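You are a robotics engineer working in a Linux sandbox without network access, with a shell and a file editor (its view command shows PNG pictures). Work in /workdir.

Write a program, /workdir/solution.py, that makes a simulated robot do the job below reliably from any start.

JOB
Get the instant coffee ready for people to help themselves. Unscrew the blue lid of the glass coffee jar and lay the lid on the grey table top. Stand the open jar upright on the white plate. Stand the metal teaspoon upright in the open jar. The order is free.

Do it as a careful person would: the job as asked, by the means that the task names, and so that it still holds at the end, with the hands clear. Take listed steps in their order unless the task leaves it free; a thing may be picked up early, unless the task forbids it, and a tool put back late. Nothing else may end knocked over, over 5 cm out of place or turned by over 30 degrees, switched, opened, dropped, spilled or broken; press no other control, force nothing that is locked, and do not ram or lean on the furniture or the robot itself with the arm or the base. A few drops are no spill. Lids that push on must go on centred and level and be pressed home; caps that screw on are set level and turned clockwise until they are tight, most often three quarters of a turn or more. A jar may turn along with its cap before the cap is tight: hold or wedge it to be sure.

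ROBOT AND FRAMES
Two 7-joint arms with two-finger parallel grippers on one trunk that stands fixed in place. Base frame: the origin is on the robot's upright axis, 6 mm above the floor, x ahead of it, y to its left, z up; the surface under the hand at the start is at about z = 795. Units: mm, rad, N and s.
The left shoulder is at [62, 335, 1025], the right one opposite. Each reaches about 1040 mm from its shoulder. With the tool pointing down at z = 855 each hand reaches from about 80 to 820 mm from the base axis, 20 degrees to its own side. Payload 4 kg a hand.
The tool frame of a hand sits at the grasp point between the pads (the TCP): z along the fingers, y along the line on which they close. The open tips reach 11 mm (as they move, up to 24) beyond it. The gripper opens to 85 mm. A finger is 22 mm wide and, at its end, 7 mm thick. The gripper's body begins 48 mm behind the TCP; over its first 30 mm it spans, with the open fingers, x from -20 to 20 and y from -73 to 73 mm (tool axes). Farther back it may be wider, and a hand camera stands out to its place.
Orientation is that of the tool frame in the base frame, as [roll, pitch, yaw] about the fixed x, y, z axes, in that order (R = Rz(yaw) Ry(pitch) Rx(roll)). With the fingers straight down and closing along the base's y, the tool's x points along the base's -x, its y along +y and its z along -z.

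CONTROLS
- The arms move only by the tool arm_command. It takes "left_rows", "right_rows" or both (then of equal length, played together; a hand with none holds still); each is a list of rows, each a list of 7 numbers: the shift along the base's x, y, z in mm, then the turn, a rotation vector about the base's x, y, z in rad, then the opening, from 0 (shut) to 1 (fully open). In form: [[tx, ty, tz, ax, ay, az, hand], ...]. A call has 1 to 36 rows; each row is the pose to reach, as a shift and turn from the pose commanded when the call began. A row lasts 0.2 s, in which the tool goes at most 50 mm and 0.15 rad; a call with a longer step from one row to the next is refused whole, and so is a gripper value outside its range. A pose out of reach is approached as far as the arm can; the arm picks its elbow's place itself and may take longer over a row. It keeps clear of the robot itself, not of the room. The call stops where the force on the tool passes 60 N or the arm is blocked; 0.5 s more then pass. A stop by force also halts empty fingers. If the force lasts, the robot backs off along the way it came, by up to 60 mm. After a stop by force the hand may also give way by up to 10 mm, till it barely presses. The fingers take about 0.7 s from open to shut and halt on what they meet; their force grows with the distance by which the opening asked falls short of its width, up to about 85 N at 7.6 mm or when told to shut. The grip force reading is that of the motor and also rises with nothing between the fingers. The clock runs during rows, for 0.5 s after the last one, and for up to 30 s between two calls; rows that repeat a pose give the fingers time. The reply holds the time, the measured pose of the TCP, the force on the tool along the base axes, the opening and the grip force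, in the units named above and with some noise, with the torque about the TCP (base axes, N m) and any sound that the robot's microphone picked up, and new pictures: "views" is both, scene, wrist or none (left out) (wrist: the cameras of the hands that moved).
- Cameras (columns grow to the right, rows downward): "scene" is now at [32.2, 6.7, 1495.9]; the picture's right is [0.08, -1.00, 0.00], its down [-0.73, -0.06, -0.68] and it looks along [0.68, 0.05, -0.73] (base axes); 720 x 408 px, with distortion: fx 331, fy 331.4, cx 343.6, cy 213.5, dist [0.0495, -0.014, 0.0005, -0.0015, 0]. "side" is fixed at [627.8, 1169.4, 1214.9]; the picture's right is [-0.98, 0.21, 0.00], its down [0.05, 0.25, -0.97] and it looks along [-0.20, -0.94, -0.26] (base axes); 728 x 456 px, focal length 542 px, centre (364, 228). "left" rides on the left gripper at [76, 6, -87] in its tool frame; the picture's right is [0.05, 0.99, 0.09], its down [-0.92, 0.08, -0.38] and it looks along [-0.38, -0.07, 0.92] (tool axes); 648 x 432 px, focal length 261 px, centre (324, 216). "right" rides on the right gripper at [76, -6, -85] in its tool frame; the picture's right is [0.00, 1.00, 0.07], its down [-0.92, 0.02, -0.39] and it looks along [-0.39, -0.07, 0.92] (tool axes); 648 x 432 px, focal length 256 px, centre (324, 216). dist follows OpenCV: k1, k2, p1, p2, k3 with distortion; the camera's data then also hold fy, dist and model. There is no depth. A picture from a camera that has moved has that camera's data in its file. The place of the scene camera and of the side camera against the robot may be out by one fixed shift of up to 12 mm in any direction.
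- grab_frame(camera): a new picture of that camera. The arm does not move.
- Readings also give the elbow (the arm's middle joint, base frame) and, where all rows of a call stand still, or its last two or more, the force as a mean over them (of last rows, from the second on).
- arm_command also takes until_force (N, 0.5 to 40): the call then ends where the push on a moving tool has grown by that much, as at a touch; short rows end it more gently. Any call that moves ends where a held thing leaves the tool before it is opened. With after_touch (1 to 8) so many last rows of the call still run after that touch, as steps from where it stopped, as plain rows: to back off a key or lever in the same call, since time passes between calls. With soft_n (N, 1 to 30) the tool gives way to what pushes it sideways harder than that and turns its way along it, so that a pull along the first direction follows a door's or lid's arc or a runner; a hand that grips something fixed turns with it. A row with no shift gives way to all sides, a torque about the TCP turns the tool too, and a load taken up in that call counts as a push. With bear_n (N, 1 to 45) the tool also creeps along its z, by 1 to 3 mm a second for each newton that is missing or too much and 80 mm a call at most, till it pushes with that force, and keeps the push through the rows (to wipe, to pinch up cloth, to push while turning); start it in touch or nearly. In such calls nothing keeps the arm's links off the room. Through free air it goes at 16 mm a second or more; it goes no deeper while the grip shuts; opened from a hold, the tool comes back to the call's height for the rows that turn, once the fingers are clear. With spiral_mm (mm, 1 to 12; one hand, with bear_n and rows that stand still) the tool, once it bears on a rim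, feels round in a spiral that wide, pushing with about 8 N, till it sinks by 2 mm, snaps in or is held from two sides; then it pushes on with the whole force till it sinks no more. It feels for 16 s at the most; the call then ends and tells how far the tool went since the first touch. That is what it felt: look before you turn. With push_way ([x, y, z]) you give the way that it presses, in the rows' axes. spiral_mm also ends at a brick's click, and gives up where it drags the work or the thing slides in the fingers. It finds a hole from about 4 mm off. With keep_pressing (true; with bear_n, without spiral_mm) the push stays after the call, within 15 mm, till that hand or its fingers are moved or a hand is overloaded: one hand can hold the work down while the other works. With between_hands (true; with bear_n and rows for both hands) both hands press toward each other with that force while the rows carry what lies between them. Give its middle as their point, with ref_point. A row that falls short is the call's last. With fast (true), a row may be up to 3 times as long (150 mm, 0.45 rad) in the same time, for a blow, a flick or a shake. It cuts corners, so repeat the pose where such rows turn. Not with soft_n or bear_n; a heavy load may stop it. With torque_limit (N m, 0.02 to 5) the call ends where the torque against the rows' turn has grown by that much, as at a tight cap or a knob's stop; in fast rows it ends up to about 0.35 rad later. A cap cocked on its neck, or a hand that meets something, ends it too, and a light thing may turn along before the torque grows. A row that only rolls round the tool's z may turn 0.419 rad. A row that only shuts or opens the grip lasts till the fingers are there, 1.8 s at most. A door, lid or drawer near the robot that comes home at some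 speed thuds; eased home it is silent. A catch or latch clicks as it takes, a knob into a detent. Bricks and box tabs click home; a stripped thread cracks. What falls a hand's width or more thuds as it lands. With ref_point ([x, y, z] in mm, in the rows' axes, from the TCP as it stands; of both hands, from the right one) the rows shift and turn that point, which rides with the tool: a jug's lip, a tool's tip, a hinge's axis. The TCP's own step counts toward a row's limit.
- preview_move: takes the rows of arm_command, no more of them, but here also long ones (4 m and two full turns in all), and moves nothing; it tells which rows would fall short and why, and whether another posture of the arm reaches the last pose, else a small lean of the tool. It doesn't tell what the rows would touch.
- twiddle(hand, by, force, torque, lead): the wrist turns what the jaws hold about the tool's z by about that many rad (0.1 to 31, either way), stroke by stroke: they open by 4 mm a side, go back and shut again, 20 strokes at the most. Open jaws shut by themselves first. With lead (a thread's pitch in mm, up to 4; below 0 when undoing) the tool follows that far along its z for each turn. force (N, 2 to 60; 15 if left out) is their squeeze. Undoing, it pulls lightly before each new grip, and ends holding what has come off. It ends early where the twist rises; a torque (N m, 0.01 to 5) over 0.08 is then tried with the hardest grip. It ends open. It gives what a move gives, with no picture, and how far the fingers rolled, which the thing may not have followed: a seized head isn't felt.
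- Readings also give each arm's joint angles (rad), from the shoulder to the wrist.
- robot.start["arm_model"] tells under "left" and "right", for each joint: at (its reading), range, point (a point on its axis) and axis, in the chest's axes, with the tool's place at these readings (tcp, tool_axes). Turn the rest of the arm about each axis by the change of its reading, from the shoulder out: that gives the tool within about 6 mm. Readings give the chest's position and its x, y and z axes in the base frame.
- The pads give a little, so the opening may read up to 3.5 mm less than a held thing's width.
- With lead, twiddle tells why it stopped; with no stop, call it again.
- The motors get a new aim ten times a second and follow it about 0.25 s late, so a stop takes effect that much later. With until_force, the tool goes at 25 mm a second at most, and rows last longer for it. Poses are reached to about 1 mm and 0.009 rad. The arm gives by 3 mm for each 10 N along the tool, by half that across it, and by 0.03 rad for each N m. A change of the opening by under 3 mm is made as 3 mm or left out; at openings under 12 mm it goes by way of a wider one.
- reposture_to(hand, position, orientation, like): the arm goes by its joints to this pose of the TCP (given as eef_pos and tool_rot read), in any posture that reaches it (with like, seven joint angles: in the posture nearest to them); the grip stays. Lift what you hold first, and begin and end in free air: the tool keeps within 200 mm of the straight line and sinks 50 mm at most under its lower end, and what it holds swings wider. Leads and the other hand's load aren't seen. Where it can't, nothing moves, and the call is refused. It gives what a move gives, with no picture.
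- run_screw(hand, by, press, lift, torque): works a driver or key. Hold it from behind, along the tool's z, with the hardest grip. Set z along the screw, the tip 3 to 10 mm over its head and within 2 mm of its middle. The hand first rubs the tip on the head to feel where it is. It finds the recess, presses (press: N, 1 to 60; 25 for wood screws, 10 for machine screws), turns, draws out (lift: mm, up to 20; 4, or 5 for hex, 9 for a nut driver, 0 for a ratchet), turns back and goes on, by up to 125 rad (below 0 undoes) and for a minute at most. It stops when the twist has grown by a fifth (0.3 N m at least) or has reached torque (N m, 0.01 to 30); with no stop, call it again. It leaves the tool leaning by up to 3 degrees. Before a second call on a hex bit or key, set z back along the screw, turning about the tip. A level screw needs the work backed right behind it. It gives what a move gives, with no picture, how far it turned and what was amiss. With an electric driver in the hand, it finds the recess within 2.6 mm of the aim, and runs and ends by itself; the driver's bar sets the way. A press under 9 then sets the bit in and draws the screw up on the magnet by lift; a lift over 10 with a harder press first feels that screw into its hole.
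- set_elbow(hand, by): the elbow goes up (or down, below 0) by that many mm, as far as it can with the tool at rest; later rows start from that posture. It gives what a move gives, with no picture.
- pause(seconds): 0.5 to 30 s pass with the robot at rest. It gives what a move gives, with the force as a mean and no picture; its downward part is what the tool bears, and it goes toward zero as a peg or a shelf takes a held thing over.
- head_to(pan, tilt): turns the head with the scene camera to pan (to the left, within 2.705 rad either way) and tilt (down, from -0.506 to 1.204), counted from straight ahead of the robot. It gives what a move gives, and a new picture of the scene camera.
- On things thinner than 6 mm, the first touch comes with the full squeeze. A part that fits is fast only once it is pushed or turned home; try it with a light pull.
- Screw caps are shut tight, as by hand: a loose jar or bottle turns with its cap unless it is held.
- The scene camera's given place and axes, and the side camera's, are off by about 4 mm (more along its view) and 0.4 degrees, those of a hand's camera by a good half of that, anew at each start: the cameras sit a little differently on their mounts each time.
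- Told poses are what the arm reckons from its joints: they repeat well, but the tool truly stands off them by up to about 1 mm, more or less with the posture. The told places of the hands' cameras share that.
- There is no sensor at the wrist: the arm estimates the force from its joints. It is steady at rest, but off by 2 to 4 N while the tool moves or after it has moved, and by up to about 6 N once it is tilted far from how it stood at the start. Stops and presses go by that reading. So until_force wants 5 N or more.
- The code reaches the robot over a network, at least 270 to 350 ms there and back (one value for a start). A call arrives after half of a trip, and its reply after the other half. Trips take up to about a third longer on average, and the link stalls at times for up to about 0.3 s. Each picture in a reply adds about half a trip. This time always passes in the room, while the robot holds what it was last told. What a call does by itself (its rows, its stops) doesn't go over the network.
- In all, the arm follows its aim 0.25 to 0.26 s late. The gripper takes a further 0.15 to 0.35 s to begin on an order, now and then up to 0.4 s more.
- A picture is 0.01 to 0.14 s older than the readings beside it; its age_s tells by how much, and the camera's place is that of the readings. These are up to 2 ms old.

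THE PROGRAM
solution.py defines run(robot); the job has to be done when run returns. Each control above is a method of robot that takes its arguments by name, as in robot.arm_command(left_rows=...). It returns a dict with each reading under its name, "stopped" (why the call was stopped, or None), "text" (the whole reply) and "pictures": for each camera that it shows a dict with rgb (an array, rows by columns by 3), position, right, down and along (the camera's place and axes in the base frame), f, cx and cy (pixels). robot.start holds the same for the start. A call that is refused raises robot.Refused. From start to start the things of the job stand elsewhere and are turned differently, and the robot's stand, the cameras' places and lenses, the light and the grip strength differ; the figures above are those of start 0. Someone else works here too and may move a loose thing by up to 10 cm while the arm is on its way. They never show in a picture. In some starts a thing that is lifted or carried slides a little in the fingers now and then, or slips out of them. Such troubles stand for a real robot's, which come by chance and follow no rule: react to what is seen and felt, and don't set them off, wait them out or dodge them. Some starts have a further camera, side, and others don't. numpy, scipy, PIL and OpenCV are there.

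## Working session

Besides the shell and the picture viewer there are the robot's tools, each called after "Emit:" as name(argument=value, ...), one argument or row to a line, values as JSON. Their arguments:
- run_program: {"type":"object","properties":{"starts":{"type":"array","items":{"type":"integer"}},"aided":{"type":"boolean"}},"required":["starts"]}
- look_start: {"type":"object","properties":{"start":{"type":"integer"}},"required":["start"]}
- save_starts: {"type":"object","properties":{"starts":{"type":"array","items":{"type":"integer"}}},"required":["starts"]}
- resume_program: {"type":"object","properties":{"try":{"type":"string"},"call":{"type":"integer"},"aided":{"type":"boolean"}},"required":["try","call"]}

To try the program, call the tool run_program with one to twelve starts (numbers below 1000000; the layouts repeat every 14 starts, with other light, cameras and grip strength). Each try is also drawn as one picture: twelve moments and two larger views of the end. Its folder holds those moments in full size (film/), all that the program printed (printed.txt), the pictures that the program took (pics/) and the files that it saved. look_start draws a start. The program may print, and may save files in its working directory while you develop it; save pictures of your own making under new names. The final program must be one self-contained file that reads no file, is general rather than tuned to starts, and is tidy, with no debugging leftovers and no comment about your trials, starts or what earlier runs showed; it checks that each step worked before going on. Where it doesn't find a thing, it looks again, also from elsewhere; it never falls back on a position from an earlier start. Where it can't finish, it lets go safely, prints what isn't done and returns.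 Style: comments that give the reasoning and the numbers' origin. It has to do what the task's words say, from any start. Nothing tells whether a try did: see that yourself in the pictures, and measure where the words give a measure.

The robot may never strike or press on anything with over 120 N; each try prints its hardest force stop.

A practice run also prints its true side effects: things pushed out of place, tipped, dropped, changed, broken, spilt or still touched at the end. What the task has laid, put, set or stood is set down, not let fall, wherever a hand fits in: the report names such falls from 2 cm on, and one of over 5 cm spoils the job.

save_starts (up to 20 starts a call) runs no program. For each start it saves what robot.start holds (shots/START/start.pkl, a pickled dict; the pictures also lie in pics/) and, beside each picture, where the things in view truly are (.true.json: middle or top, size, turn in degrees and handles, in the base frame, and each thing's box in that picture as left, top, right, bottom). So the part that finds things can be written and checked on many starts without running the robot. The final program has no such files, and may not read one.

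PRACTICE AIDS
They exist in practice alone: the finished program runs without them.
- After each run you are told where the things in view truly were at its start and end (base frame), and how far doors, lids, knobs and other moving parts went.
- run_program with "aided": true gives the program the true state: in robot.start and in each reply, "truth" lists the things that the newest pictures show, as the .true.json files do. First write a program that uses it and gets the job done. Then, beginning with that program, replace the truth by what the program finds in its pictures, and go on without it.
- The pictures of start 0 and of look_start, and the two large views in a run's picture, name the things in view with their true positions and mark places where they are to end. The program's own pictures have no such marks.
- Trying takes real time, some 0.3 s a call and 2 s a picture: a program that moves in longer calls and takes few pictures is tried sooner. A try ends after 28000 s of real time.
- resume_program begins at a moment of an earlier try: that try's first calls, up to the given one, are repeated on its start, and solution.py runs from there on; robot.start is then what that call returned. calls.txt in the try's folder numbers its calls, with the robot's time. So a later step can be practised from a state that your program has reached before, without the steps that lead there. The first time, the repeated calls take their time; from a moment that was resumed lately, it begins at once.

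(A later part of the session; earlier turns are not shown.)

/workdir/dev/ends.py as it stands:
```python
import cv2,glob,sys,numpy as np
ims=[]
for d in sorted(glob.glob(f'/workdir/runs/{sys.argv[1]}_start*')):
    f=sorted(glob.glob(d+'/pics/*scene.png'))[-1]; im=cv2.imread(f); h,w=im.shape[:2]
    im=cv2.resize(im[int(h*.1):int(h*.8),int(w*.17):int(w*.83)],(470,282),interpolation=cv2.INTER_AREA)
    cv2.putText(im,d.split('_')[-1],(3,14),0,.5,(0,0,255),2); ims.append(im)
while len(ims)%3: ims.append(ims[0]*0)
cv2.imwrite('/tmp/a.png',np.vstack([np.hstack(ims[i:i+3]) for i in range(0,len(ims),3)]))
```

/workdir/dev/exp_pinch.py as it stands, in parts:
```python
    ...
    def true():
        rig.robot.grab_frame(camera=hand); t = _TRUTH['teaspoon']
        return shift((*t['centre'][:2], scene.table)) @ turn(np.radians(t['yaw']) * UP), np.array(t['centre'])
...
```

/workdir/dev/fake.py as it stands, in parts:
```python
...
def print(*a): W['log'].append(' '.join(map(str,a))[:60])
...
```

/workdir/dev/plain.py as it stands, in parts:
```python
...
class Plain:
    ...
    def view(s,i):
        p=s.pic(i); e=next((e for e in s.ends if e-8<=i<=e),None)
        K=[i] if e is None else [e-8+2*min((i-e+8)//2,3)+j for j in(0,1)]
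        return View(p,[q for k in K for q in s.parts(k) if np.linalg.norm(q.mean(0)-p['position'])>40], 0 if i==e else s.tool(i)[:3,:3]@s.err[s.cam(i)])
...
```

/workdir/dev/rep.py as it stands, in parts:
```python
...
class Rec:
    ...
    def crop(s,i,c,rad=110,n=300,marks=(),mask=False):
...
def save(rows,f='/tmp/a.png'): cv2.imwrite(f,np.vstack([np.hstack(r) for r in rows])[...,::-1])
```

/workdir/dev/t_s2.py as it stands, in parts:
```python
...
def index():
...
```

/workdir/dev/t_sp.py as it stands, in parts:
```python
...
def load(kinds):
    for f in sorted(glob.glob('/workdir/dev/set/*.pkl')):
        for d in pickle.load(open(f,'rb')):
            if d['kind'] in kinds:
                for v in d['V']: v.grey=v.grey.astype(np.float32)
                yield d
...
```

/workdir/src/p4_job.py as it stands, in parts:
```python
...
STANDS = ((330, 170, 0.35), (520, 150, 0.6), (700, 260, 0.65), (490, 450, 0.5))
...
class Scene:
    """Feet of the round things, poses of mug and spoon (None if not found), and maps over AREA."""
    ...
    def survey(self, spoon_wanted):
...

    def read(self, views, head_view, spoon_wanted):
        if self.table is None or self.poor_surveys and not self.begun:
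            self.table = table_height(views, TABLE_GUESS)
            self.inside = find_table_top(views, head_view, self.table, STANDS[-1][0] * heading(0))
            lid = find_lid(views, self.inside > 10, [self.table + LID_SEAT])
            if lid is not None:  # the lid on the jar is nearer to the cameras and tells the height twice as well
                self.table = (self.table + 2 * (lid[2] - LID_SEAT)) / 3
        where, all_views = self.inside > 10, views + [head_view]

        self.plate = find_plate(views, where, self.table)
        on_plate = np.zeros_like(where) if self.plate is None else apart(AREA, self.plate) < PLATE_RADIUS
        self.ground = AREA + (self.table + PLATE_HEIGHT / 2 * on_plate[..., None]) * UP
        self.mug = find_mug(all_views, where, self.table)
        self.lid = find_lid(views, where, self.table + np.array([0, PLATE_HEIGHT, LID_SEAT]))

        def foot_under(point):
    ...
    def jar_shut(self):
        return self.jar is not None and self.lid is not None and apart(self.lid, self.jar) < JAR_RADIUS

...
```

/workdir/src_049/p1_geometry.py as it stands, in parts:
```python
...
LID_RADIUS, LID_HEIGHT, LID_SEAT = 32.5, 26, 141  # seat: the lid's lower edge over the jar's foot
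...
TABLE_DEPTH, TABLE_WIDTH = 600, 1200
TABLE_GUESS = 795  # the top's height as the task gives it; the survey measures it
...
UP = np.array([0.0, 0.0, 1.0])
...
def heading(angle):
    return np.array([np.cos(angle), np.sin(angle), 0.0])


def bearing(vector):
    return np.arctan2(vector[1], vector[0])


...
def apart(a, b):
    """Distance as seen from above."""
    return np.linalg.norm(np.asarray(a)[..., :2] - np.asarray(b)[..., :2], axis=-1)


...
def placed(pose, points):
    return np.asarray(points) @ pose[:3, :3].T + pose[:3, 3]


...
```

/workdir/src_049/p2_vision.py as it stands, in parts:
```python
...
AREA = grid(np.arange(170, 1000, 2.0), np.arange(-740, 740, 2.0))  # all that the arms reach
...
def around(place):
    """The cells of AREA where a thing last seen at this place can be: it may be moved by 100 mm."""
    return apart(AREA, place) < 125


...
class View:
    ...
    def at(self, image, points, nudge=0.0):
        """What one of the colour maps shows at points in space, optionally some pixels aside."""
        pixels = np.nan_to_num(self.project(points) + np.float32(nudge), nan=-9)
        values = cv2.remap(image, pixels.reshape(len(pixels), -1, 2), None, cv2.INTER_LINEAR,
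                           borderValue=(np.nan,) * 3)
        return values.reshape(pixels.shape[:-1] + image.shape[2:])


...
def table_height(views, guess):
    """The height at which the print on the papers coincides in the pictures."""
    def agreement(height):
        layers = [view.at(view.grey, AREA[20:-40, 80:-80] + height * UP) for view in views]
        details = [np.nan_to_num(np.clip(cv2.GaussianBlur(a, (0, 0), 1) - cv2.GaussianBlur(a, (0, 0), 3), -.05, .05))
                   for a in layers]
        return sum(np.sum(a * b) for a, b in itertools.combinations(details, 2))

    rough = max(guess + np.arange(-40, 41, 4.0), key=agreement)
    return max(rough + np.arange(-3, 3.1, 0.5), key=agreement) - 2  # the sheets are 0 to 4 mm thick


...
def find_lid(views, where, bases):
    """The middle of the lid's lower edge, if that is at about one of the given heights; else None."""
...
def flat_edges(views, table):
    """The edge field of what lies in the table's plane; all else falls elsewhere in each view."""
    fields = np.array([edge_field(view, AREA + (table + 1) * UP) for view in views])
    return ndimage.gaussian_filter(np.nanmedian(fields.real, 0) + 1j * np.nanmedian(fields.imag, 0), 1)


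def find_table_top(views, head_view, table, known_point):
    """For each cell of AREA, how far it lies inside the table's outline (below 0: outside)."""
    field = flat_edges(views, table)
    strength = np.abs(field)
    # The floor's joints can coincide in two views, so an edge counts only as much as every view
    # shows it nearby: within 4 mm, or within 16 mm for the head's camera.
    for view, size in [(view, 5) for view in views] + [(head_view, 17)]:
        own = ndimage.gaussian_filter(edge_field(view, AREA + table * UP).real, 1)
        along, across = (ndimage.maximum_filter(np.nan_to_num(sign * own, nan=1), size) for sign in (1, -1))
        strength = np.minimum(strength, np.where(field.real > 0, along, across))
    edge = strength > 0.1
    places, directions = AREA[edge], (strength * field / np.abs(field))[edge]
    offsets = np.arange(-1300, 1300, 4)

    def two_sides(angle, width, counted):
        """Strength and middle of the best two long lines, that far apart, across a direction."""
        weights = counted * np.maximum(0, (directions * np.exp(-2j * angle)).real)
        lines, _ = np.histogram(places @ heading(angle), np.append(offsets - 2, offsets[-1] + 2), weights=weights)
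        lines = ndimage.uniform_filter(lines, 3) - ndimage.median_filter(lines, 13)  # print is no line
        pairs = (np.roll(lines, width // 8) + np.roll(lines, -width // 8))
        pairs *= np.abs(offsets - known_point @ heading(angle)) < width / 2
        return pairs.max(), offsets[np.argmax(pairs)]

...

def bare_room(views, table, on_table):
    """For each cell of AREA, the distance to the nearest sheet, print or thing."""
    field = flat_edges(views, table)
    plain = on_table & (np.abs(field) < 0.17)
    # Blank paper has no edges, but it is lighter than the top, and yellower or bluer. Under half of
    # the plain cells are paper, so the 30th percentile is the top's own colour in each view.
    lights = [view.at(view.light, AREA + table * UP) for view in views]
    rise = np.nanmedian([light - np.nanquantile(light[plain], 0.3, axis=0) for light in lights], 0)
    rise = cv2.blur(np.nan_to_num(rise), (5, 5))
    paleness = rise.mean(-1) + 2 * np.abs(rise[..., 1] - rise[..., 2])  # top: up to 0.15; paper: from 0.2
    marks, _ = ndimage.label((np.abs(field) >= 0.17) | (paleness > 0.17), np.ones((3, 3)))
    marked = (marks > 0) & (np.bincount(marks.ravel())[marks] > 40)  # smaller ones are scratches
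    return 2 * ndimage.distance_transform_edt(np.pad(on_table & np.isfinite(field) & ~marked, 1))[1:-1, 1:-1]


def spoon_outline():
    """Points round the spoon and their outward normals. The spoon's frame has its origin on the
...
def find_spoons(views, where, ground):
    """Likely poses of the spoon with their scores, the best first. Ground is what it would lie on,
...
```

```bash
cd /workdir && python - <<'E'
def rep(f,a,b):
    s=open(f).read(); assert s.count(a)==1,(f,a); open(f,'w').write(s.replace(a,b))
f='src/p2_vision.py'
rep(f,'''    strength = np.abs(field)
    # The floor's joints can coincide in two views, so an edge counts only as much as every view
    # shows it nearby: within 4 mm, or within 16 mm for the head's camera.
''','''    in_all = np.abs(field)
    # The floor's joints can coincide in two views, so an edge counts mainly as much as every view
    # shows it nearby: within 4 mm, or within 16 mm for the head's camera.
''')
rep(f,'''        strength = np.minimum(strength, np.where(field.real > 0, along, across))
    edge = strength > 0.1
    places, directions = AREA[edge], (strength * field / np.abs(field))[edge]
''','''        in_all = np.minimum(in_all, np.where(field.real > 0, along, across))
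    edge = np.abs(field) > 0.1
    places, directions = AREA[edge], (field * (0.3 + (in_all > 0.1) * in_all / np.abs(field)))[edge]
''')
rep(f,'''        pairs = (np.roll(lines, width // 8) + np.roll(lines, -width // 8))
        pairs *= np.abs(offsets - known_point @ heading(angle)) < width / 2
''','''        # The top may be as grey as the floor. By their roots, two faint sides outweigh one sheet's edge.
        roots = np.sqrt(np.maximum(lines, 0))
        pairs = (np.roll(roots, width // 8) + np.roll(roots, -width // 8)) ** 2
        pairs *= np.abs(offsets - rough_middle @ heading(angle)) < TABLE_DEPTH / 2
''')
rep(f,'def find_table_top(views, head_view, table, known_point):','def find_table_top(views, head_view, table, rough_middle):')
f='src/p4_job.py'
rep(f,'''        if self.table is None or self.poor_surveys and not self.begun:
            self.table = table_height(views, TABLE_GUESS)
            self.inside = find_table_top(views, head_view, self.table, STANDS[-1][0] * heading(0))
            lid = find_lid(views, self.inside > 10, [self.table + LID_SEAT])
            if lid is not None:  # the lid on the jar is nearer to the cameras and tells the height twice as well
                self.table = (self.table + 2 * (lid[2] - LID_SEAT)) / 3
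        where, all_views''','''        if self.table is None or self.poor_surveys:  # a wrong height or outline would hide things for good
            self.measure_table(views, head_view)
        where, all_views''')
rep(f,'''    def read(self, views, head_view, spoon_wanted):
''','''    def measure_table(self, views, head_view):
        if not self.begun:  # once the jar has been gripped, the height is proven
            self.table = table_height(views, TABLE_GUESS)
        self.inside = find_table_top(views, head_view, self.table, STANDS[-1][0] * heading(0))
        lid = None if self.begun else find_lid(views, self.inside > 10, [self.table + LID_SEAT])
        if lid is not None:  # the lid on the jar is nearer to the cameras and tells the height twice as well
            self.table = (self.table + 2 * (lid[2] - LID_SEAT)) / 3

    def read(self, views, head_view, spoon_wanted):
''')
E
cat > dev/allread.py <<'E'
# first survey of each recorded try through Scene.read, against the truth
exec(open('/workdir/dev/plain.py').read())
from multiprocessing import Pool
cv2.setNumThreads(1)
class R: 
    def holder(s,n): return None
def one(name):
    s=int(name.split('start')[1]); T={}
    for f in glob.glob(f'/workdir/shots/{s}/pics/*.true.json'):
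        for t in json.load(open(f))['things']: T[t['name']]=t
    if not T: return ''
    N={}
    def nt(k,*a): N.setdefault(k,[]).append(a)
    globals()['note']=nt
    P=Plain(name); sc=Scene(R()); V,H=P.survey(0); sc.read(V,H,True)
    def e(p,n): return -1 if p is None else (apart(p,np.array(T[n]['centre'])) if n in T else np.nan)
    sp=[x[2] for x in N['spoons'][0][0]]+[0,0]
    return '%4d tab %3.0f z %4.1f | plate %3.0f %.2f | jar %3.0f lid %.2f %.2f | mug %3.0f %.2f | spoon %3.0f %.2f %.2f'%(s,apart(N['table'][0][1],np.array(T['sorting table top']['top'])),sc.table-T['coffee jar']['foot_top_z'][0],e(sc.plate,'side plate'),N['rim'][0][1],e(sc.jar,'coffee jar'),*N['lid'][-1][1:],e(None if sc.mug is None else sc.mug[:3,3],'mug'),N['mug'][0][1],e(None if sc.spoon is None else sc.spoon[:3,3],'teaspoon'),sp[0],sp[1])
names=[os.path.basename(d) for r in sys.argv[1:] for d in sorted(glob.glob(f'/workdir/runs/{r}_*'))]
for r in Pool(2).imap(one,names): print(r,flush=True)
E
rm -rf /tmp/tab/*.pkl; time python dev/allread.py 019 026 041 042 049 050 2>&1 | tail -75
```

```text
Still running in the background as job /tmp/bash_jobs.1000/26825c150ea0 (pid 14691).
```

```bash
cat /tmp/bash_jobs.1000/26825c150ea0/stdout /tmp/bash_jobs.1000/26825c150ea0/stderr
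```

```text
  34 tab   2 z -0.7 | plate   4 0.92 | jar   3 lid 0.95 0.85 | mug nan 0.61 | spoon   2 0.87 0.23
  35 tab   2 z -1.2 | plate   2 0.88 | jar   2 lid 0.82 0.86 | mug nan 0.61 | spoon   2 0.93 0.15
  36 tab   6 z  1.7 | plate   1 0.92 | jar   0 lid 0.97 0.86 | mug  21 0.54 | spoon   3 0.77 0.24
  37 tab   2 z -3.0 | plate   2 0.97 | jar   0 lid 0.88 0.88 | mug nan 0.55 | spoon   2 0.89 0.38
  38 tab   2 z -2.7 | plate   3 0.97 | jar   3 lid 0.90 0.83 | mug nan 0.68 | spoon   2 0.76 0.23
  39 tab   3 z -1.2 | plate   1 0.96 | jar   2 lid 0.92 0.85 | mug nan 0.57 | spoon   3 0.21 0.18
  40 tab   5 z -3.5 | plate   6 0.78 | jar   3 lid 0.87 0.84 | mug nan 0.66 | spoon   2 0.49 0.22
  41 tab   1 z -1.5 | plate   3 0.97 | jar   1 lid 0.93 0.86 | mug nan 0.49 | spoon   2 0.73 0.15
  42 tab   3 z  0.3 | plate   4 0.96 | jar   3 lid 1.04 0.85 | mug nan 0.53 | spoon   2 0.85 0.27

  44 tab   3 z -4.0 | plate   3 0.92 | jar   2 lid 0.93 0.85 | mug nan 0.61 | spoon   2 0.68 0.35
  45 tab   1 z  1.5 | plate   2 0.96 | jar   1 lid 0.98 0.89 | mug  20 0.56 | spoon   2 0.84 0.28
  46 tab   2 z -2.0 | plate   1 0.94 | jar   2 lid 0.92 0.85 | mug nan 0.57 | spoon   2 0.92 0.23
  47 tab   1 z  0.5 | plate   1 0.98 | jar   1 lid 0.81 0.90 | mug  14 0.40 | spoon   2 0.49 0.23
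  48 tab   2 z -0.7 | plate   2 0.96 | jar   2 lid 0.97 0.86 | mug nan 0.58 | spoon   2 0.85 0.16
  49 tab   2 z -4.5 | plate   2 0.95 | jar   2 lid 0.91 0.85 | mug nan 0.59 | spoon   2 0.47 0.20
  50 tab   3 z -2.8 | plate   3 0.93 | jar   3 lid 0.94 0.84 | mug nan 0.60 | spoon   4 0.79 0.15
  51 tab   2 z -1.2 | plate   2 0.98 | jar   1 lid 0.87 0.87 | mug nan 0.51 | spoon   1 0.90 0.28
  52 tab   2 z -2.2 | plate   4 0.92 | jar   3 lid 0.99 0.85 | mug nan 0.69 | spoon   2 0.64 0.27
  53 tab   2 z  1.0 | plate   3 0.96 | jar   2 lid 1.00 0.87 | mug nan 0.56 | spoon   2 0.40 0.27
  54 tab   1 z -4.0 | plate   2 0.96 | jar   2 lid 0.77 0.86 | mug nan 0.62 | spoon   2 0.32 0.19
  55 tab   6 z -1.3 | plate   6 0.93 | jar   3 lid 0.98 0.85 | mug nan 0.47 | spoon   3 0.56 0.23
  56 tab   1 z  0.0 | plate   2 0.93 | jar   2 lid 1.03 0.85 | mug nan 0.51 | spoon   1 0.81 0.26
  57 tab   3 z -2.0 | plate   2 0.92 | jar   1 lid 0.88 0.88 | mug nan 0.54 | spoon   3 0.79 0.16
  58 tab   2 z -4.0 | plate   3 0.83 | jar   3 lid 0.96 0.84 | mug nan 0.57 | spoon   2 0.51 0.21
  59 tab   2 z -0.3 | plate   1 0.98 | jar   1 lid 0.98 0.88 | mug  19 0.55 | spoon   1 0.97 0.29
  60 tab   9 z  5.8 | plate   1 0.85 | jar   2 lid 0.88 0.84 | mug nan 0.56 | spoon   1 0.57 0.22
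  61 tab   1 z -2.0 | plate   1 0.80 | jar   2 lid 0.87 0.90 | mug   8 0.34 | spoon   3 0.78 0.25
  62 tab   2 z -2.0 | plate   4 0.97 | jar   3 lid 0.96 0.86 | mug nan 0.51 | spoon   1 0.84 0.19
  63 tab   3 z -1.8 | plate   1 0.85 | jar   2 lid 0.99 0.88 | mug nan 0.53 | spoon   5 0.91 0.22
  64 tab   3 z -2.0 | plate   3 0.94 | jar   4 lid 0.93 0.85 | mug nan 0.56 | spoon   2 0.64 0.14
  65 tab   3 z -2.7 | plate   3 0.86 | jar   2 lid 0.96 0.86 | mug nan 0.57 | spoon   3 0.65 0.17
  66 tab   2 z  0.0 | plate   4 0.93 | jar   2 lid 0.92 0.85 | mug nan 0.68 | spoon   1 0.74 0.10
  67 tab   2 z -1.5 | plate   2 0.97 | jar   4 lid 0.89 0.86 | mug nan 0.51 | spoon   4 0.43 0.29
  68 tab   3 z -1.5 | plate   2 0.98 | jar   1 lid 0.97 0.85 | mug nan 0.69 | spoon   1 0.80 0.16
  69 tab   4 z -2.5 | plate   3 0.90 | jar   2 lid 0.94 0.86 | mug nan 0.53 | spoon   4 0.98 0.17
  70 tab   1 z -1.5 | plate   1 0.93 | jar   2 lid 0.91 0.84 | mug nan 0.56 | spoon   3 0.57 0.12
  71 tab   3 z -1.8 | plate   2 0.92 | jar   1 lid 0.93 0.89 | mug nan 0.57 | spoon   2 1.08 0.28
  72 tab   2 z -4.3 | plate   3 0.88 | jar   2 lid 0.93 0.86 | mug nan 0.57 | spoon   1 0.68 0.29
  73 tab   0 z -2.5 | plate   2 0.96 | jar   3 lid 0.88 0.88 | mug  20 0.54 | spoon   3 0.51 0.22
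  74 tab   2 z -1.2 | plate   1 0.88 | jar   2 lid 0.87 0.86 | mug nan 0.58 | spoon   0 1.12 0.35
  75 tab   1 z -2.0 | plate   1 0.88 | jar   0 lid 0.84 0.90 | mug  12 0.35 | spoon   2 1.08 0.25
  78 tab   2 z -1.0 | plate   1 0.95 | jar   1 lid 0.92 0.87 | mug nan 0.57 | spoon   1 0.94 0.11
  80 tab   2 z -1.5 | plate   1 0.95 | jar   1 lid 0.97 0.85 | mug nan 0.68 | spoon   3 0.66 0.18
  81 tab   2 z -1.7 | plate   1 0.95 | jar   2 lid 0.93 0.85 | mug nan 0.54 | spoon   3 0.72 0.34
  82 tab   4 z  1.0 | plate   2 0.96 | jar   1 lid 0.98 0.86 | mug nan 0.60 | spoon   1 0.93 0.17
  83 tab   1 z -2.5 | plate   1 0.97 | jar   1 lid 1.01 0.85 | mug nan 0.54 | spoon   1 0.44 0.10
  84 tab   4 z -3.0 | plate   4 0.95 | jar   3 lid 1.00 0.84 | mug nan 0.53 | spoon   3 0.94 0.30
  85 tab   2 z -2.5 | plate   3 0.91 | jar   3 lid 0.92 0.88 | mug nan 0.63 | spoon   2 0.57 0.26
  86 tab   2 z -2.3 | plate   1 0.92 | jar   3 lid 0.83 0.86 | mug nan 0.58 | spoon   2 0.62 0.22
  87 tab   0 z  0.8 | plate   3 0.91 | jar   3 lid 0.90 0.88 | mug nan 0.54 | spoon   3 0.86 0.17
  88 tab 117 z  5.5 | plate   1 0.79 | jar   2 lid 0.95 0.86 | mug nan 0.50 | spoon   2 0.54 0.16
  89 tab  90 z  1.0 | plate   3 0.96 | jar   3 lid 0.94 0.91 | mug  10 0.40 | spoon   3 0.49 0.13
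  90 tab   1 z -2.2 | plate   1 0.90 | jar   2 lid 0.92 0.84 | mug nan 0.61 | spoon   4 1.01 0.20
  91 tab   2 z -2.5 | plate   2 0.94 | jar   3 lid 0.97 0.88 | mug nan 0.60 | spoon   2 1.23 0.23
  92 tab   4 z -1.0 | plate   4 0.93 | jar   4 lid 0.95 0.87 | mug nan 0.55 | spoon   4 0.90 0.21
  93 tab   2 z -3.3 | plate   3 0.96 | jar   2 lid 0.86 0.88 | mug nan 0.51 | spoon   1 0.94 0.25
  94 tab   2 z -4.5 | plate   4 0.94 | jar   2 lid 0.93 0.85 | mug nan 0.70 | spoon   3 0.46 0.12
 100 tab   3 z -2.0 | plate   1 0.90 | jar   1 lid 0.96 0.87 | mug nan 0.54 | spoon   1 0.63 0.29
 101 tab   7 z  0.5 | plate   4 0.87 | jar   2 lid 0.94 0.88 | mug  11 0.61 | spoon   4 0.82 0.26
 102 tab   4 z -1.7 | plate   1 0.89 | jar   2 lid 0.89 0.85 | mug nan 0.57 | spoon   1 0.95 0.22
 103 tab   3 z -0.5 | plate   2 0.97 | jar   1 lid 0.85 0.92 | mug  12 0.37 | spoon   3 1.05 0.17
 104 tab   1 z  0.0 | plate   1 0.97 | jar   1 lid 0.97 0.87 | mug nan 0.57 | spoon   3 0.63 0.21
 105 tab  97 z  2.0 | plate   2 0.88 | jar   2 lid 0.80 0.87 | mug nan 0.59 | spoon   1 0.30 0.16
 106 tab   3 z -2.2 | plate   3 0.89 | jar   3 lid 0.82 0.85 | mug nan 0.55 | spoon   7 0.58 0.22
  95 tab   2 z -1.8 | plate   1 0.98 | jar   2 lid 0.98 0.87 | mug nan 0.56 | spoon   3 0.44 0.31
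  96 tab   3 z -0.5 | plate   4 0.96 | jar   2 lid 1.03 0.86 | mug nan 0.68 | spoon   2 0.54 0.14
  97 tab   1 z -2.8 | plate   1 0.93 | jar   0 lid 0.91 0.85 | mug nan 0.52 | spoon   1 0.58 0.13
  98 tab   1 z -1.7 | plate   2 0.98 | jar   3 lid 0.95 0.85 | mug nan 0.45 | spoon   3 0.91 0.19
  99 tab   3 z -0.5 | plate   2 0.91 | jar   2 lid 0.89 0.88 | mug nan 0.56 | spoon   2 1.24 0.29

real	10m41.648s
user	20m20.578s
sys	0m20.792s
```

```bash
cd /workdir && cat > /tmp/r.py <<'E'
exec(open('/workdir/dev/plain.py').read())
rows=[]
for name in ('049_start88','049_start89','050_start105'):
    s=int(name.split('start')[1]); T={}
    for f in glob.glob(f'/workdir/shots/{s}/pics/*.true.json'):
        for t in json.load(open(f))['things']: T[t['name']]=t
    P=Plain(name); V,H=P.survey(0); z=table_height(V,795); print(name,z,T['sorting table top'],P.err)
    ins=find_table_top(V,H,z,490*heading(0))
    g=np.nanmedian([v.at(v.light,AREA+z*UP) for v in V],0)
    im=np.clip(np.nan_to_num(np.exp(g))*140,0,255).astype(np.uint8)
    im[np.abs(ins)<1]=(255,0,0)
    f=np.abs(flat_edges(V,z)); f=np.dstack([np.clip(np.nan_to_num(f)*400,0,255).astype(np.uint8)]*3); f[np.abs(ins)<1]=(255,0,0)
    rows.append([im[::-1,::-1],f[::-1,::-1]])
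save(rows)
E
python /tmp/r.py
```

```text
049_start88 824.5 {'name': 'sorting table top', 'top': [457.0, -55.0, 808.0], 'size': [1160.0, 560.0], 'yaw': -91.0} {'left': array([ 1.5, -3.2,  0.2]), 'right': array([-0.8, -0.5,  3.5])}
049_start89 801.0 {'name': 'sorting table top', 'top': [597.0, -17.0, 799.0], 'size': [1160.0, 560.0], 'yaw': 87.0} {'left': array([ 1.8, -1.5,  2.8]), 'right': array([1. , 1.5, 5.8])}
050_start105 804.0 {'name': 'sorting table top', 'top': [543.0, -26.0, 800.0], 'size': [1160.0, 560.0], 'yaw': -89.0} {'left': array([ 1.5, -2.8,  1.2]), 'right': array([2.5, 1.8, 1.2])}
```

View /tmp/a.png

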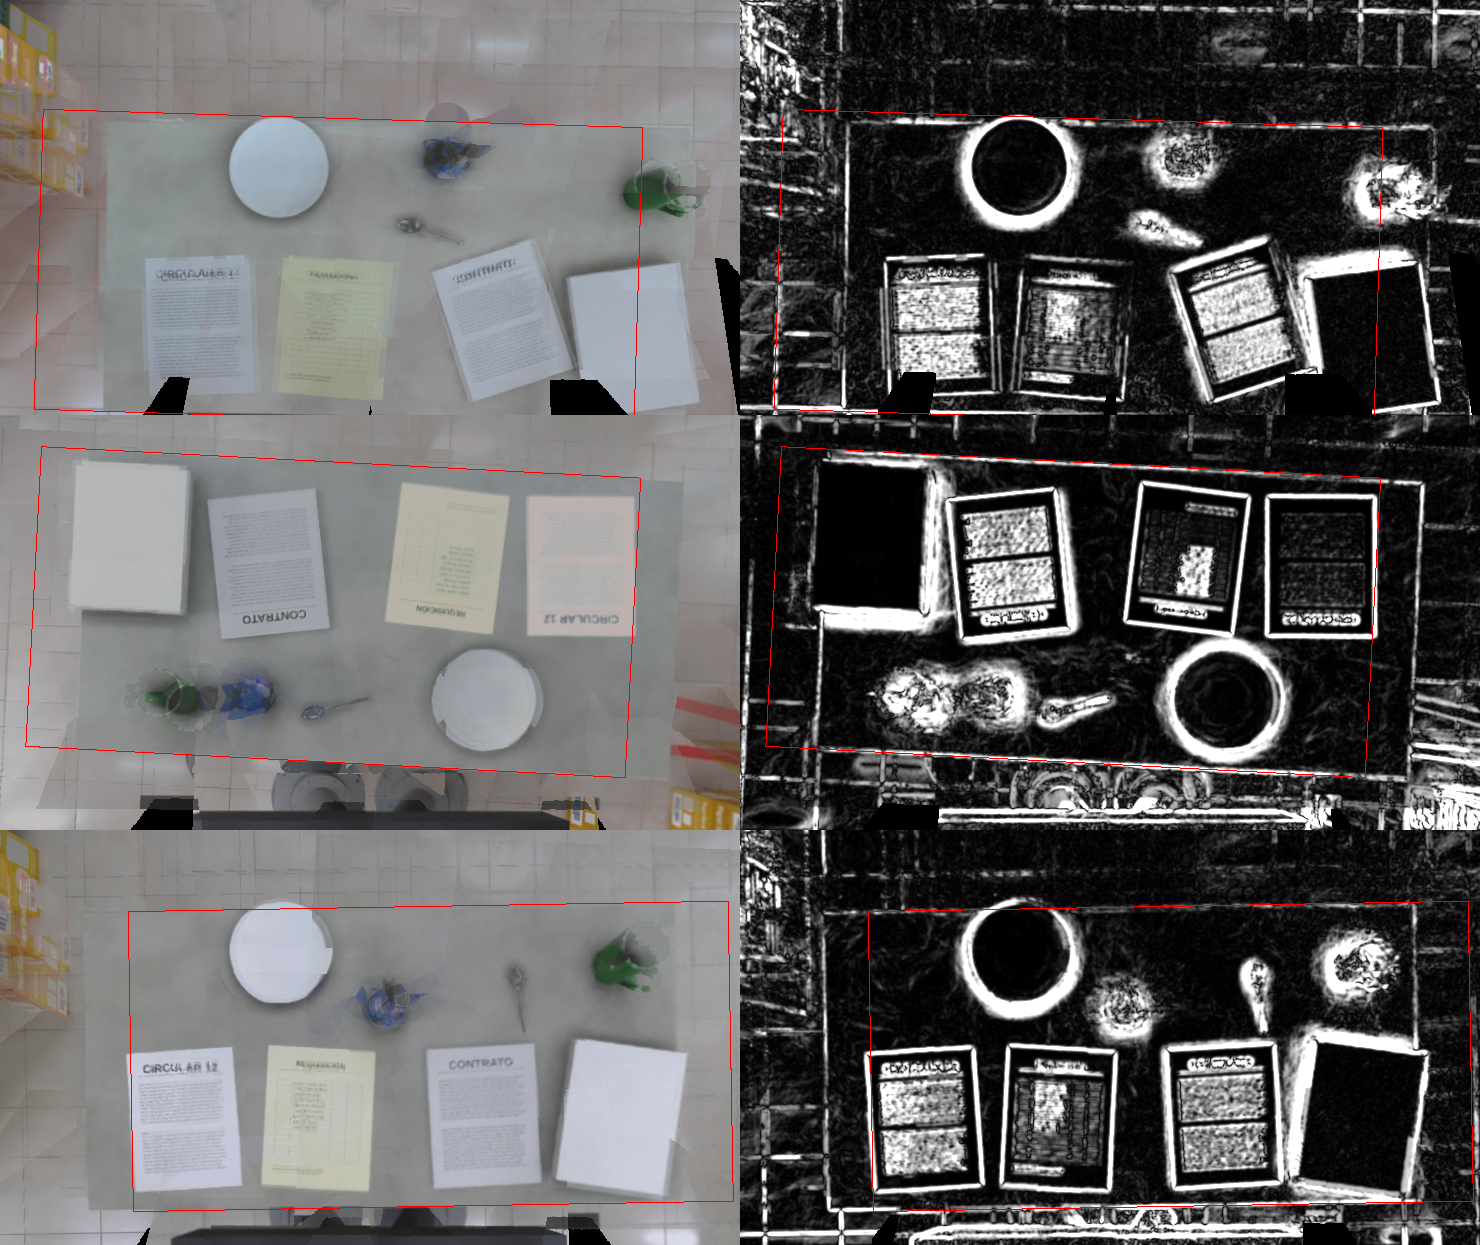

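```bash
cd /workdir && cat > dev/hgt.py <<'E'
exec(open('/workdir/dev/plain.py').read())
from multiprocessing import Pool
cv2.setNumThreads(1)
VAR=[(1,3,.05),(2,6,.05),(1.5,5,.05),(2,4,.03),(1,6,.08),(3,9,.05)]
def one(name):
    s=int(name.split('start')[1]); T={}
    for f in glob.glob(f'/workdir/shots/{s}/pics/*.true.json'):
        for t in json.load(open(f))['things']: T[t['name']]=t
    if not T: return None
    P=Plain(name); V,H=P.survey(0); z0=T['sorting table top']['top'][2]
    hs=795+np.arange(-40,41,2.); C=[]
    for h in hs:
        L=[v.at(v.grey,AREA[20:-40,80:-80]+h*UP) for v in V]; c=[]
        for a,b,k in VAR:
            D=np.array([np.nan_to_num(np.clip(cv2.GaussianBlur(l,(0,0),a)-cv2.GaussianBlur(l,(0,0),b),-k,k)) for l in L])
            c.append((D.sum(0)**2).sum()-(D**2).sum())
        C.append(c)
    C=np.array(C); est=hs[C.argmax(0)]
    lid=find_lid(V,np.ones(AREA.shape[:2],bool),[z0+LID_SEAT])
    marg=[C[np.abs(hs-e)>12,i].max()/C[:,i].max() for i,e in enumerate(est)]
    return [s]+list(est-z0)+[lid[2]-LID_SEAT-z0]+marg
names=[os.path.basename(d) for r in ('019','026','041','042','049','050') for d in sorted(glob.glob(f'/workdir/runs/{r}_*'))]
R=np.array([r for r in Pool(2).map(one,names) if r]); np.save('/tmp/hgt.npy',R)
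np.set_printoptions(precision=2)
for n,f in (('mean',np.mean),('std',np.std),('min',np.min),('max',np.max)): print(n,f(R[:,1:],0))
print(R[np.abs(R[:,1]-2)>5])
E
time python dev/hgt.py
```

```text
mean [ 1.    2.3   1.7   1.46  1.99  2.42 -1.82  0.59  0.77  0.74  0.72  0.76  0.83]
std [3.91 3.29 3.62 3.73 3.79 3.09 1.52 0.17 0.07 0.1  0.1  0.1  0.04]
min [-5.   -3.   -5.   -5.   -3.   -4.   -5.25  0.22  0.59  0.49  0.45  0.5   0.72]
max [21.   17.   19.   19.   19.   13.    2.    0.98  0.91  0.93  0.93  0.93  0.89]
[[60.   21.   17.   19.   19.   19.   13.   -1.75  0.96  0.91  0.93  0.93  0.89  0.87]
 [88.   19.   13.   15.   15.   17.   13.   -0.5   0.9   0.84  0.88  0.89  0.89  0.88]
 [94.   -5.   -3.   -3.   -5.   -3.   -3.   -5.25  0.68  0.79  0.77  0.78  0.78  0.86]]
real	5m38.189s
user	10m51.741s
sys	0m4.410s
```

```bash
cd /workdir && python - <<'E'
def rep(f,a,b):
    s=open(f).read(); assert s.count(a)==1,(f,a); open(f,'w').write(s.replace(a,b))
f='src/p2_vision.py'
rep(f,'''        pairs = (np.roll(roots, width // 8) + np.roll(roots, -width // 8)) ** 2
''','''        halves = width // 8 + np.arange(-3, 4)  # the cameras' errors change the width seen by up to 24 mm
        pairs = np.max([np.roll(roots, half) + np.roll(roots, -half) for half in halves], 0) ** 2
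''')
rep(f,'''"""The height at which the print on the papers coincides in the pictures."""''','''"""The height at which the print on the papers coincides in the pictures. The thick pad of paper
    can draw it up by 20 mm."""''')
f='src/p4_job.py'
rep(f,'''        self.inside = find_table_top(views, head_view, self.table, STANDS[-1][0] * heading(0))
        lid = None if self.begun else find_lid(views, self.inside > 10, [self.table + LID_SEAT])
        if lid is not None:  # the lid on the jar is nearer to the cameras and tells the height twice as well
            self.table = (self.table + 2 * (lid[2] - LID_SEAT)) / 3
''','''            for _ in range(2):  # the lid on the jar tells the height better; each fit may correct it by 12 mm
                lid = find_lid(views, np.ones(AREA.shape[:2], bool), [self.table + LID_SEAT])
                if lid is not None:
                    self.table = lid[2] - LID_SEAT
        self.inside = find_table_top(views, head_view, self.table, STANDS[-1][0] * heading(0))
''')
E
sed -n '/^def find_table_top/,/^def bare_room/p' src/p2_vision.py
cat > dev/tab2.py <<'E'
exec(open('/workdir/dev/plain.py').read())
from multiprocessing import Pool
import re
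cv2.setNumThreads(1)
src=open('/workdir/src/p2_vision.py').read(); src=src[src.index('def find_table_top'):src.index('def bare_room')]
src=src.replace("        return pairs.max(), offsets","        M[(round(angle,5),width)]=pairs[np.abs(offsets-offsets[pairs.argmax()])>36].max()/pairs.max()\n        return pairs.max(), offsets")
exec(src); M={}
def one(name):
    s=int(name.split('start')[1]); T={}
    for f in glob.glob(f'/workdir/shots/{s}/pics/*.true.json'):
        for t in json.load(open(f))['things']: T[t['name']]=t
    if not T: return []
    N={}
    globals()['note']=lambda k,*a: N.__setitem__(k,a)
    P=Plain(name); V,H=P.survey(0); top=np.array(T['sorting table top']['top']); out=[]
    for dz in (-7,-2,5):
        find_table_top(V,H,top[2]+dz,490*heading(0)); a=np.radians(N['table'][0])
        out.append([s,dz,apart(N['table'][1],top),M[round(a,5),600],M[round(a+np.pi/2,5),1200]])
    return out
names=[os.path.basename(d) for r in ('019','026','041','042','049','050') for d in sorted(glob.glob(f'/workdir/runs/{r}_*'))]
R=np.array(sum(Pool(2).map(one,names),[])); np.set_printoptions(precision=2)
for c in (2,3,4): print(R[np.argsort(-R[:,c])[:8]])
E
time python dev/tab2.py
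```

```text
def find_table_top(views, head_view, table, rough_middle):
    """For each cell of AREA, how far it lies inside the table's outline (below 0: outside)."""
    field = flat_edges(views, table)
    in_all = np.abs(field)
    # The floor's joints can coincide in two views, so an edge counts mainly as much as every view
    # shows it nearby: within 4 mm, or within 16 mm for the head's camera.
    for view, size in [(view, 5) for view in views] + [(head_view, 17)]:
        own = ndimage.gaussian_filter(edge_field(view, AREA + table * UP).real, 1)
        along, across = (ndimage.maximum_filter(np.nan_to_num(sign * own, nan=1), size) for sign in (1, -1))
        in_all = np.minimum(in_all, np.where(field.real > 0, along, across))
    edge = np.abs(field) > 0.1
    places, directions = AREA[edge], (field * (0.3 + (in_all > 0.1) * in_all / np.abs(field)))[edge]
    offsets = np.arange(-1300, 1300, 4)

    def two_sides(angle, width, counted):
        """Strength and middle of the best two long lines, that far apart, across a direction."""
        weights = counted * np.maximum(0, (directions * np.exp(-2j * angle)).real)
        lines, _ = np.histogram(places @ heading(angle), np.append(offsets - 2, offsets[-1] + 2), weights=weights)
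        lines = ndimage.uniform_filter(lines, 3) - ndimage.median_filter(lines, 13)  # print is no line
        # The top may be as grey as the floor. By their roots, two faint sides outweigh one sheet's edge.
        roots = np.sqrt(np.maximum(lines, 0))
        halves = width // 8 + np.arange(-3, 4)  # the cameras' errors change the width seen by up to 24 mm
        pairs = np.max([np.roll(roots, half) + np.roll(roots, -half) for half in halves], 0) ** 2
        pairs *= np.abs(offsets - rough_middle @ heading(angle)) < TABLE_DEPTH / 2
        return pairs.max(), offsets[np.argmax(pairs)]

    def rectangle(angle):
        long_sides, ahead = two_sides(angle, TABLE_DEPTH, 1)
        between = np.abs(places @ heading(angle) - ahead) < TABLE_DEPTH / 2
        short_sides, aside = two_sides(angle + np.pi / 2, TABLE_WIDTH, between)
        return long_sides + short_sides, angle, ahead, aside

    _, angle, ahead, aside = max(rectangle(angle) for angle in np.radians(np.arange(-25, 25, 0.25)))
    note("table", np.degrees(angle), ahead * heading(angle) + aside * heading(angle + np.pi / 2))
    return np.minimum(TABLE_DEPTH / 2 - np.abs(AREA @ heading(angle) - ahead),
                      TABLE_WIDTH / 2 - np.abs(AREA @ heading(angle + np.pi / 2) - aside))


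def bare_room(views, table, on_table):
[[51.   -7.   18.18  0.29  0.31]
 [48.    5.   15.92  0.26  0.18]
 [65.   -7.   14.22  0.37  0.1 ]
 [93.   -7.   13.95  0.47  0.18]
 [47.    5.   12.39  0.27  0.37]
 [64.   -2.    9.86  0.31  0.31]
 [84.    5.    9.8   0.18  0.53]
 [64.    5.    9.53  0.27  0.42]]
[[73.   -7.    1.76  0.48  0.26]
 [93.   -7.   13.95  0.47  0.18]
 [73.    5.    0.25  0.47  0.31]
 [71.   -7.    2.75  0.46  0.18]
 [35.    5.    1.77  0.46  0.43]
 [45.    5.    0.63  0.46  0.48]
 [45.   -7.    0.63  0.42  0.15]
 [93.   -2.    6.01  0.42  0.17]]
[[105.     5.     3.8    0.41   0.69]
 [ 84.    -2.     3.69   0.18   0.64]
 [ 89.     5.     2.51   0.31   0.62]
 [ 89.    -7.     3.7    0.3    0.56]
 [ 39.    -2.     3.54   0.27   0.55]
 [ 70.     5.     3.19   0.19   0.55]
 [100.     5.     2.62   0.19   0.55]
 [ 39.     5.     5.1    0.29   0.54]]
real	3m40.996s
user	7m7.742s
sys	0m4.411s
```

```bash
cd /workdir && python dev/ends.py 050 && cp /tmp/a.png /tmp/b.png; cat > /tmp/r.py <<'E'
exec(open('/workdir/dev/plain.py').read())
class R: 
    def holder(s,n): return None
rows=[]
for name in ('050_start98','050_start104','050_start99','050_start103'):
    P=Plain(name); sc=Scene(R()); row=[]
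    for k in range(len(P.ends)-1):
        V,H=P.survey(k); sc.read(V,H,True); sc.begun=True
        print(name,k,round(sc.table,1),sc.jar,sc.spoon[:3,3],round(np.degrees(bearing(sc.spoon[:,0]))))
        if not sc.jar_shut():
            i=P.ends[k]+1; f=find_spoons([P.view(i)],around(sc.spoon[:3,3]),sc.ground)[0]
            print('    close',f[0][:3,3],round(np.degrees(bearing(f[0][:,0]))),round(f[1],3))
            row.append(P.crop(i,f[0][:3,3],rad=90,n=340,marks=[(placed(f[0],spoon_outline()[0]),(255,0,0))]))
    rows.append((row+[np.zeros((340,340,3),np.uint8)]*3)[:3])
save(rows)
E
time python /tmp/r.py; sed -n '/def take/,/def release/p' src/p3_motion.py | head -60
```

```text
050_start98 0 792.2 [740.5  64.2 792.2] [662.6 -63.2 792.2] 93
050_start98 1 792.2 [741.   64.8 792.2] [662.4 -63.2 792.2] 92
050_start98 2 792.2 [698.5 359.5 798.2] [663.1 -61.  792.2] 91
    close [663.1 -60.3 792.2] 93 0.119
050_start98 3 792.2 [698.  359.5 798.2] [ 684.3 -129.3  792.2] 77
    close [ 683.7 -129.2  792.2] 77 0.113
050_start104 0 806.8 [743.5 -48.  806.8] [ 664.2 -261.9  806.8] -125
050_start104 1 806.8 [748.  309.5 812.8] [ 665.  -260.6  806.8] -125
    close [ 666.6 -260.4  806.8] -126 0.071
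050_start104 2 806.8 [748.5 309.5 812.8] [ 730.1 -262.9  806.8] -121
    close [ 731.8 -261.6  806.8] -121 0.063
050_start99 0 802.5 [575.2 146.5 802.5] [ 624.6 -105.1  802.5] -3
050_start99 1 802.5 [632.5 346.5 808.5] [ 626.1 -105.3  802.5] -3
    close [ 622.8 -106.4  802.5] -2 0.205
050_start99 2 802.5 [632.5 346.5 808.5] [ 603.  -103.2  802.5] 0
    close [ 599.  -104.1  802.5] 0 0.111
050_start103 0 799.0 [437.2 226.5 799. ] [414.2  72.8 799. ] 105
050_start103 1 799.0 [ 431.5 -227.   805. ] [415.3  71.5 799. ] 105
    close [415.5  69.3 799. ] 105 0.098
050_start103 2 799.0 [ 431.5 -226.5  805. ] [416.8  61.2 799. ] 107
    close [416.4  58.5 799. ] 105 0.087
050_start103 3 799.0 [ 431.5 -227.   805. ] [395.7   8.7 799. ] 115
    close [394.6   7.2 799. ] 113 0.071
    def take(self, hand, name, pose):
        """Shut the fingers on a thing at that pose, and tell by their opening whether they have it."""
        self.grip(hand, 0)
        if GRIP_WIDTHS[name][0] < self.width(hand) < GRIP_WIDTHS[name][1]:
            self.loads[hand] = (name, np.linalg.solve(self.tool(hand), pose))
        return hand in self.loads

    def release(self, hand, opening=FULL_OPENING):
real	3m41.898s
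user	3m39.059s
sys	0m3.482s
```

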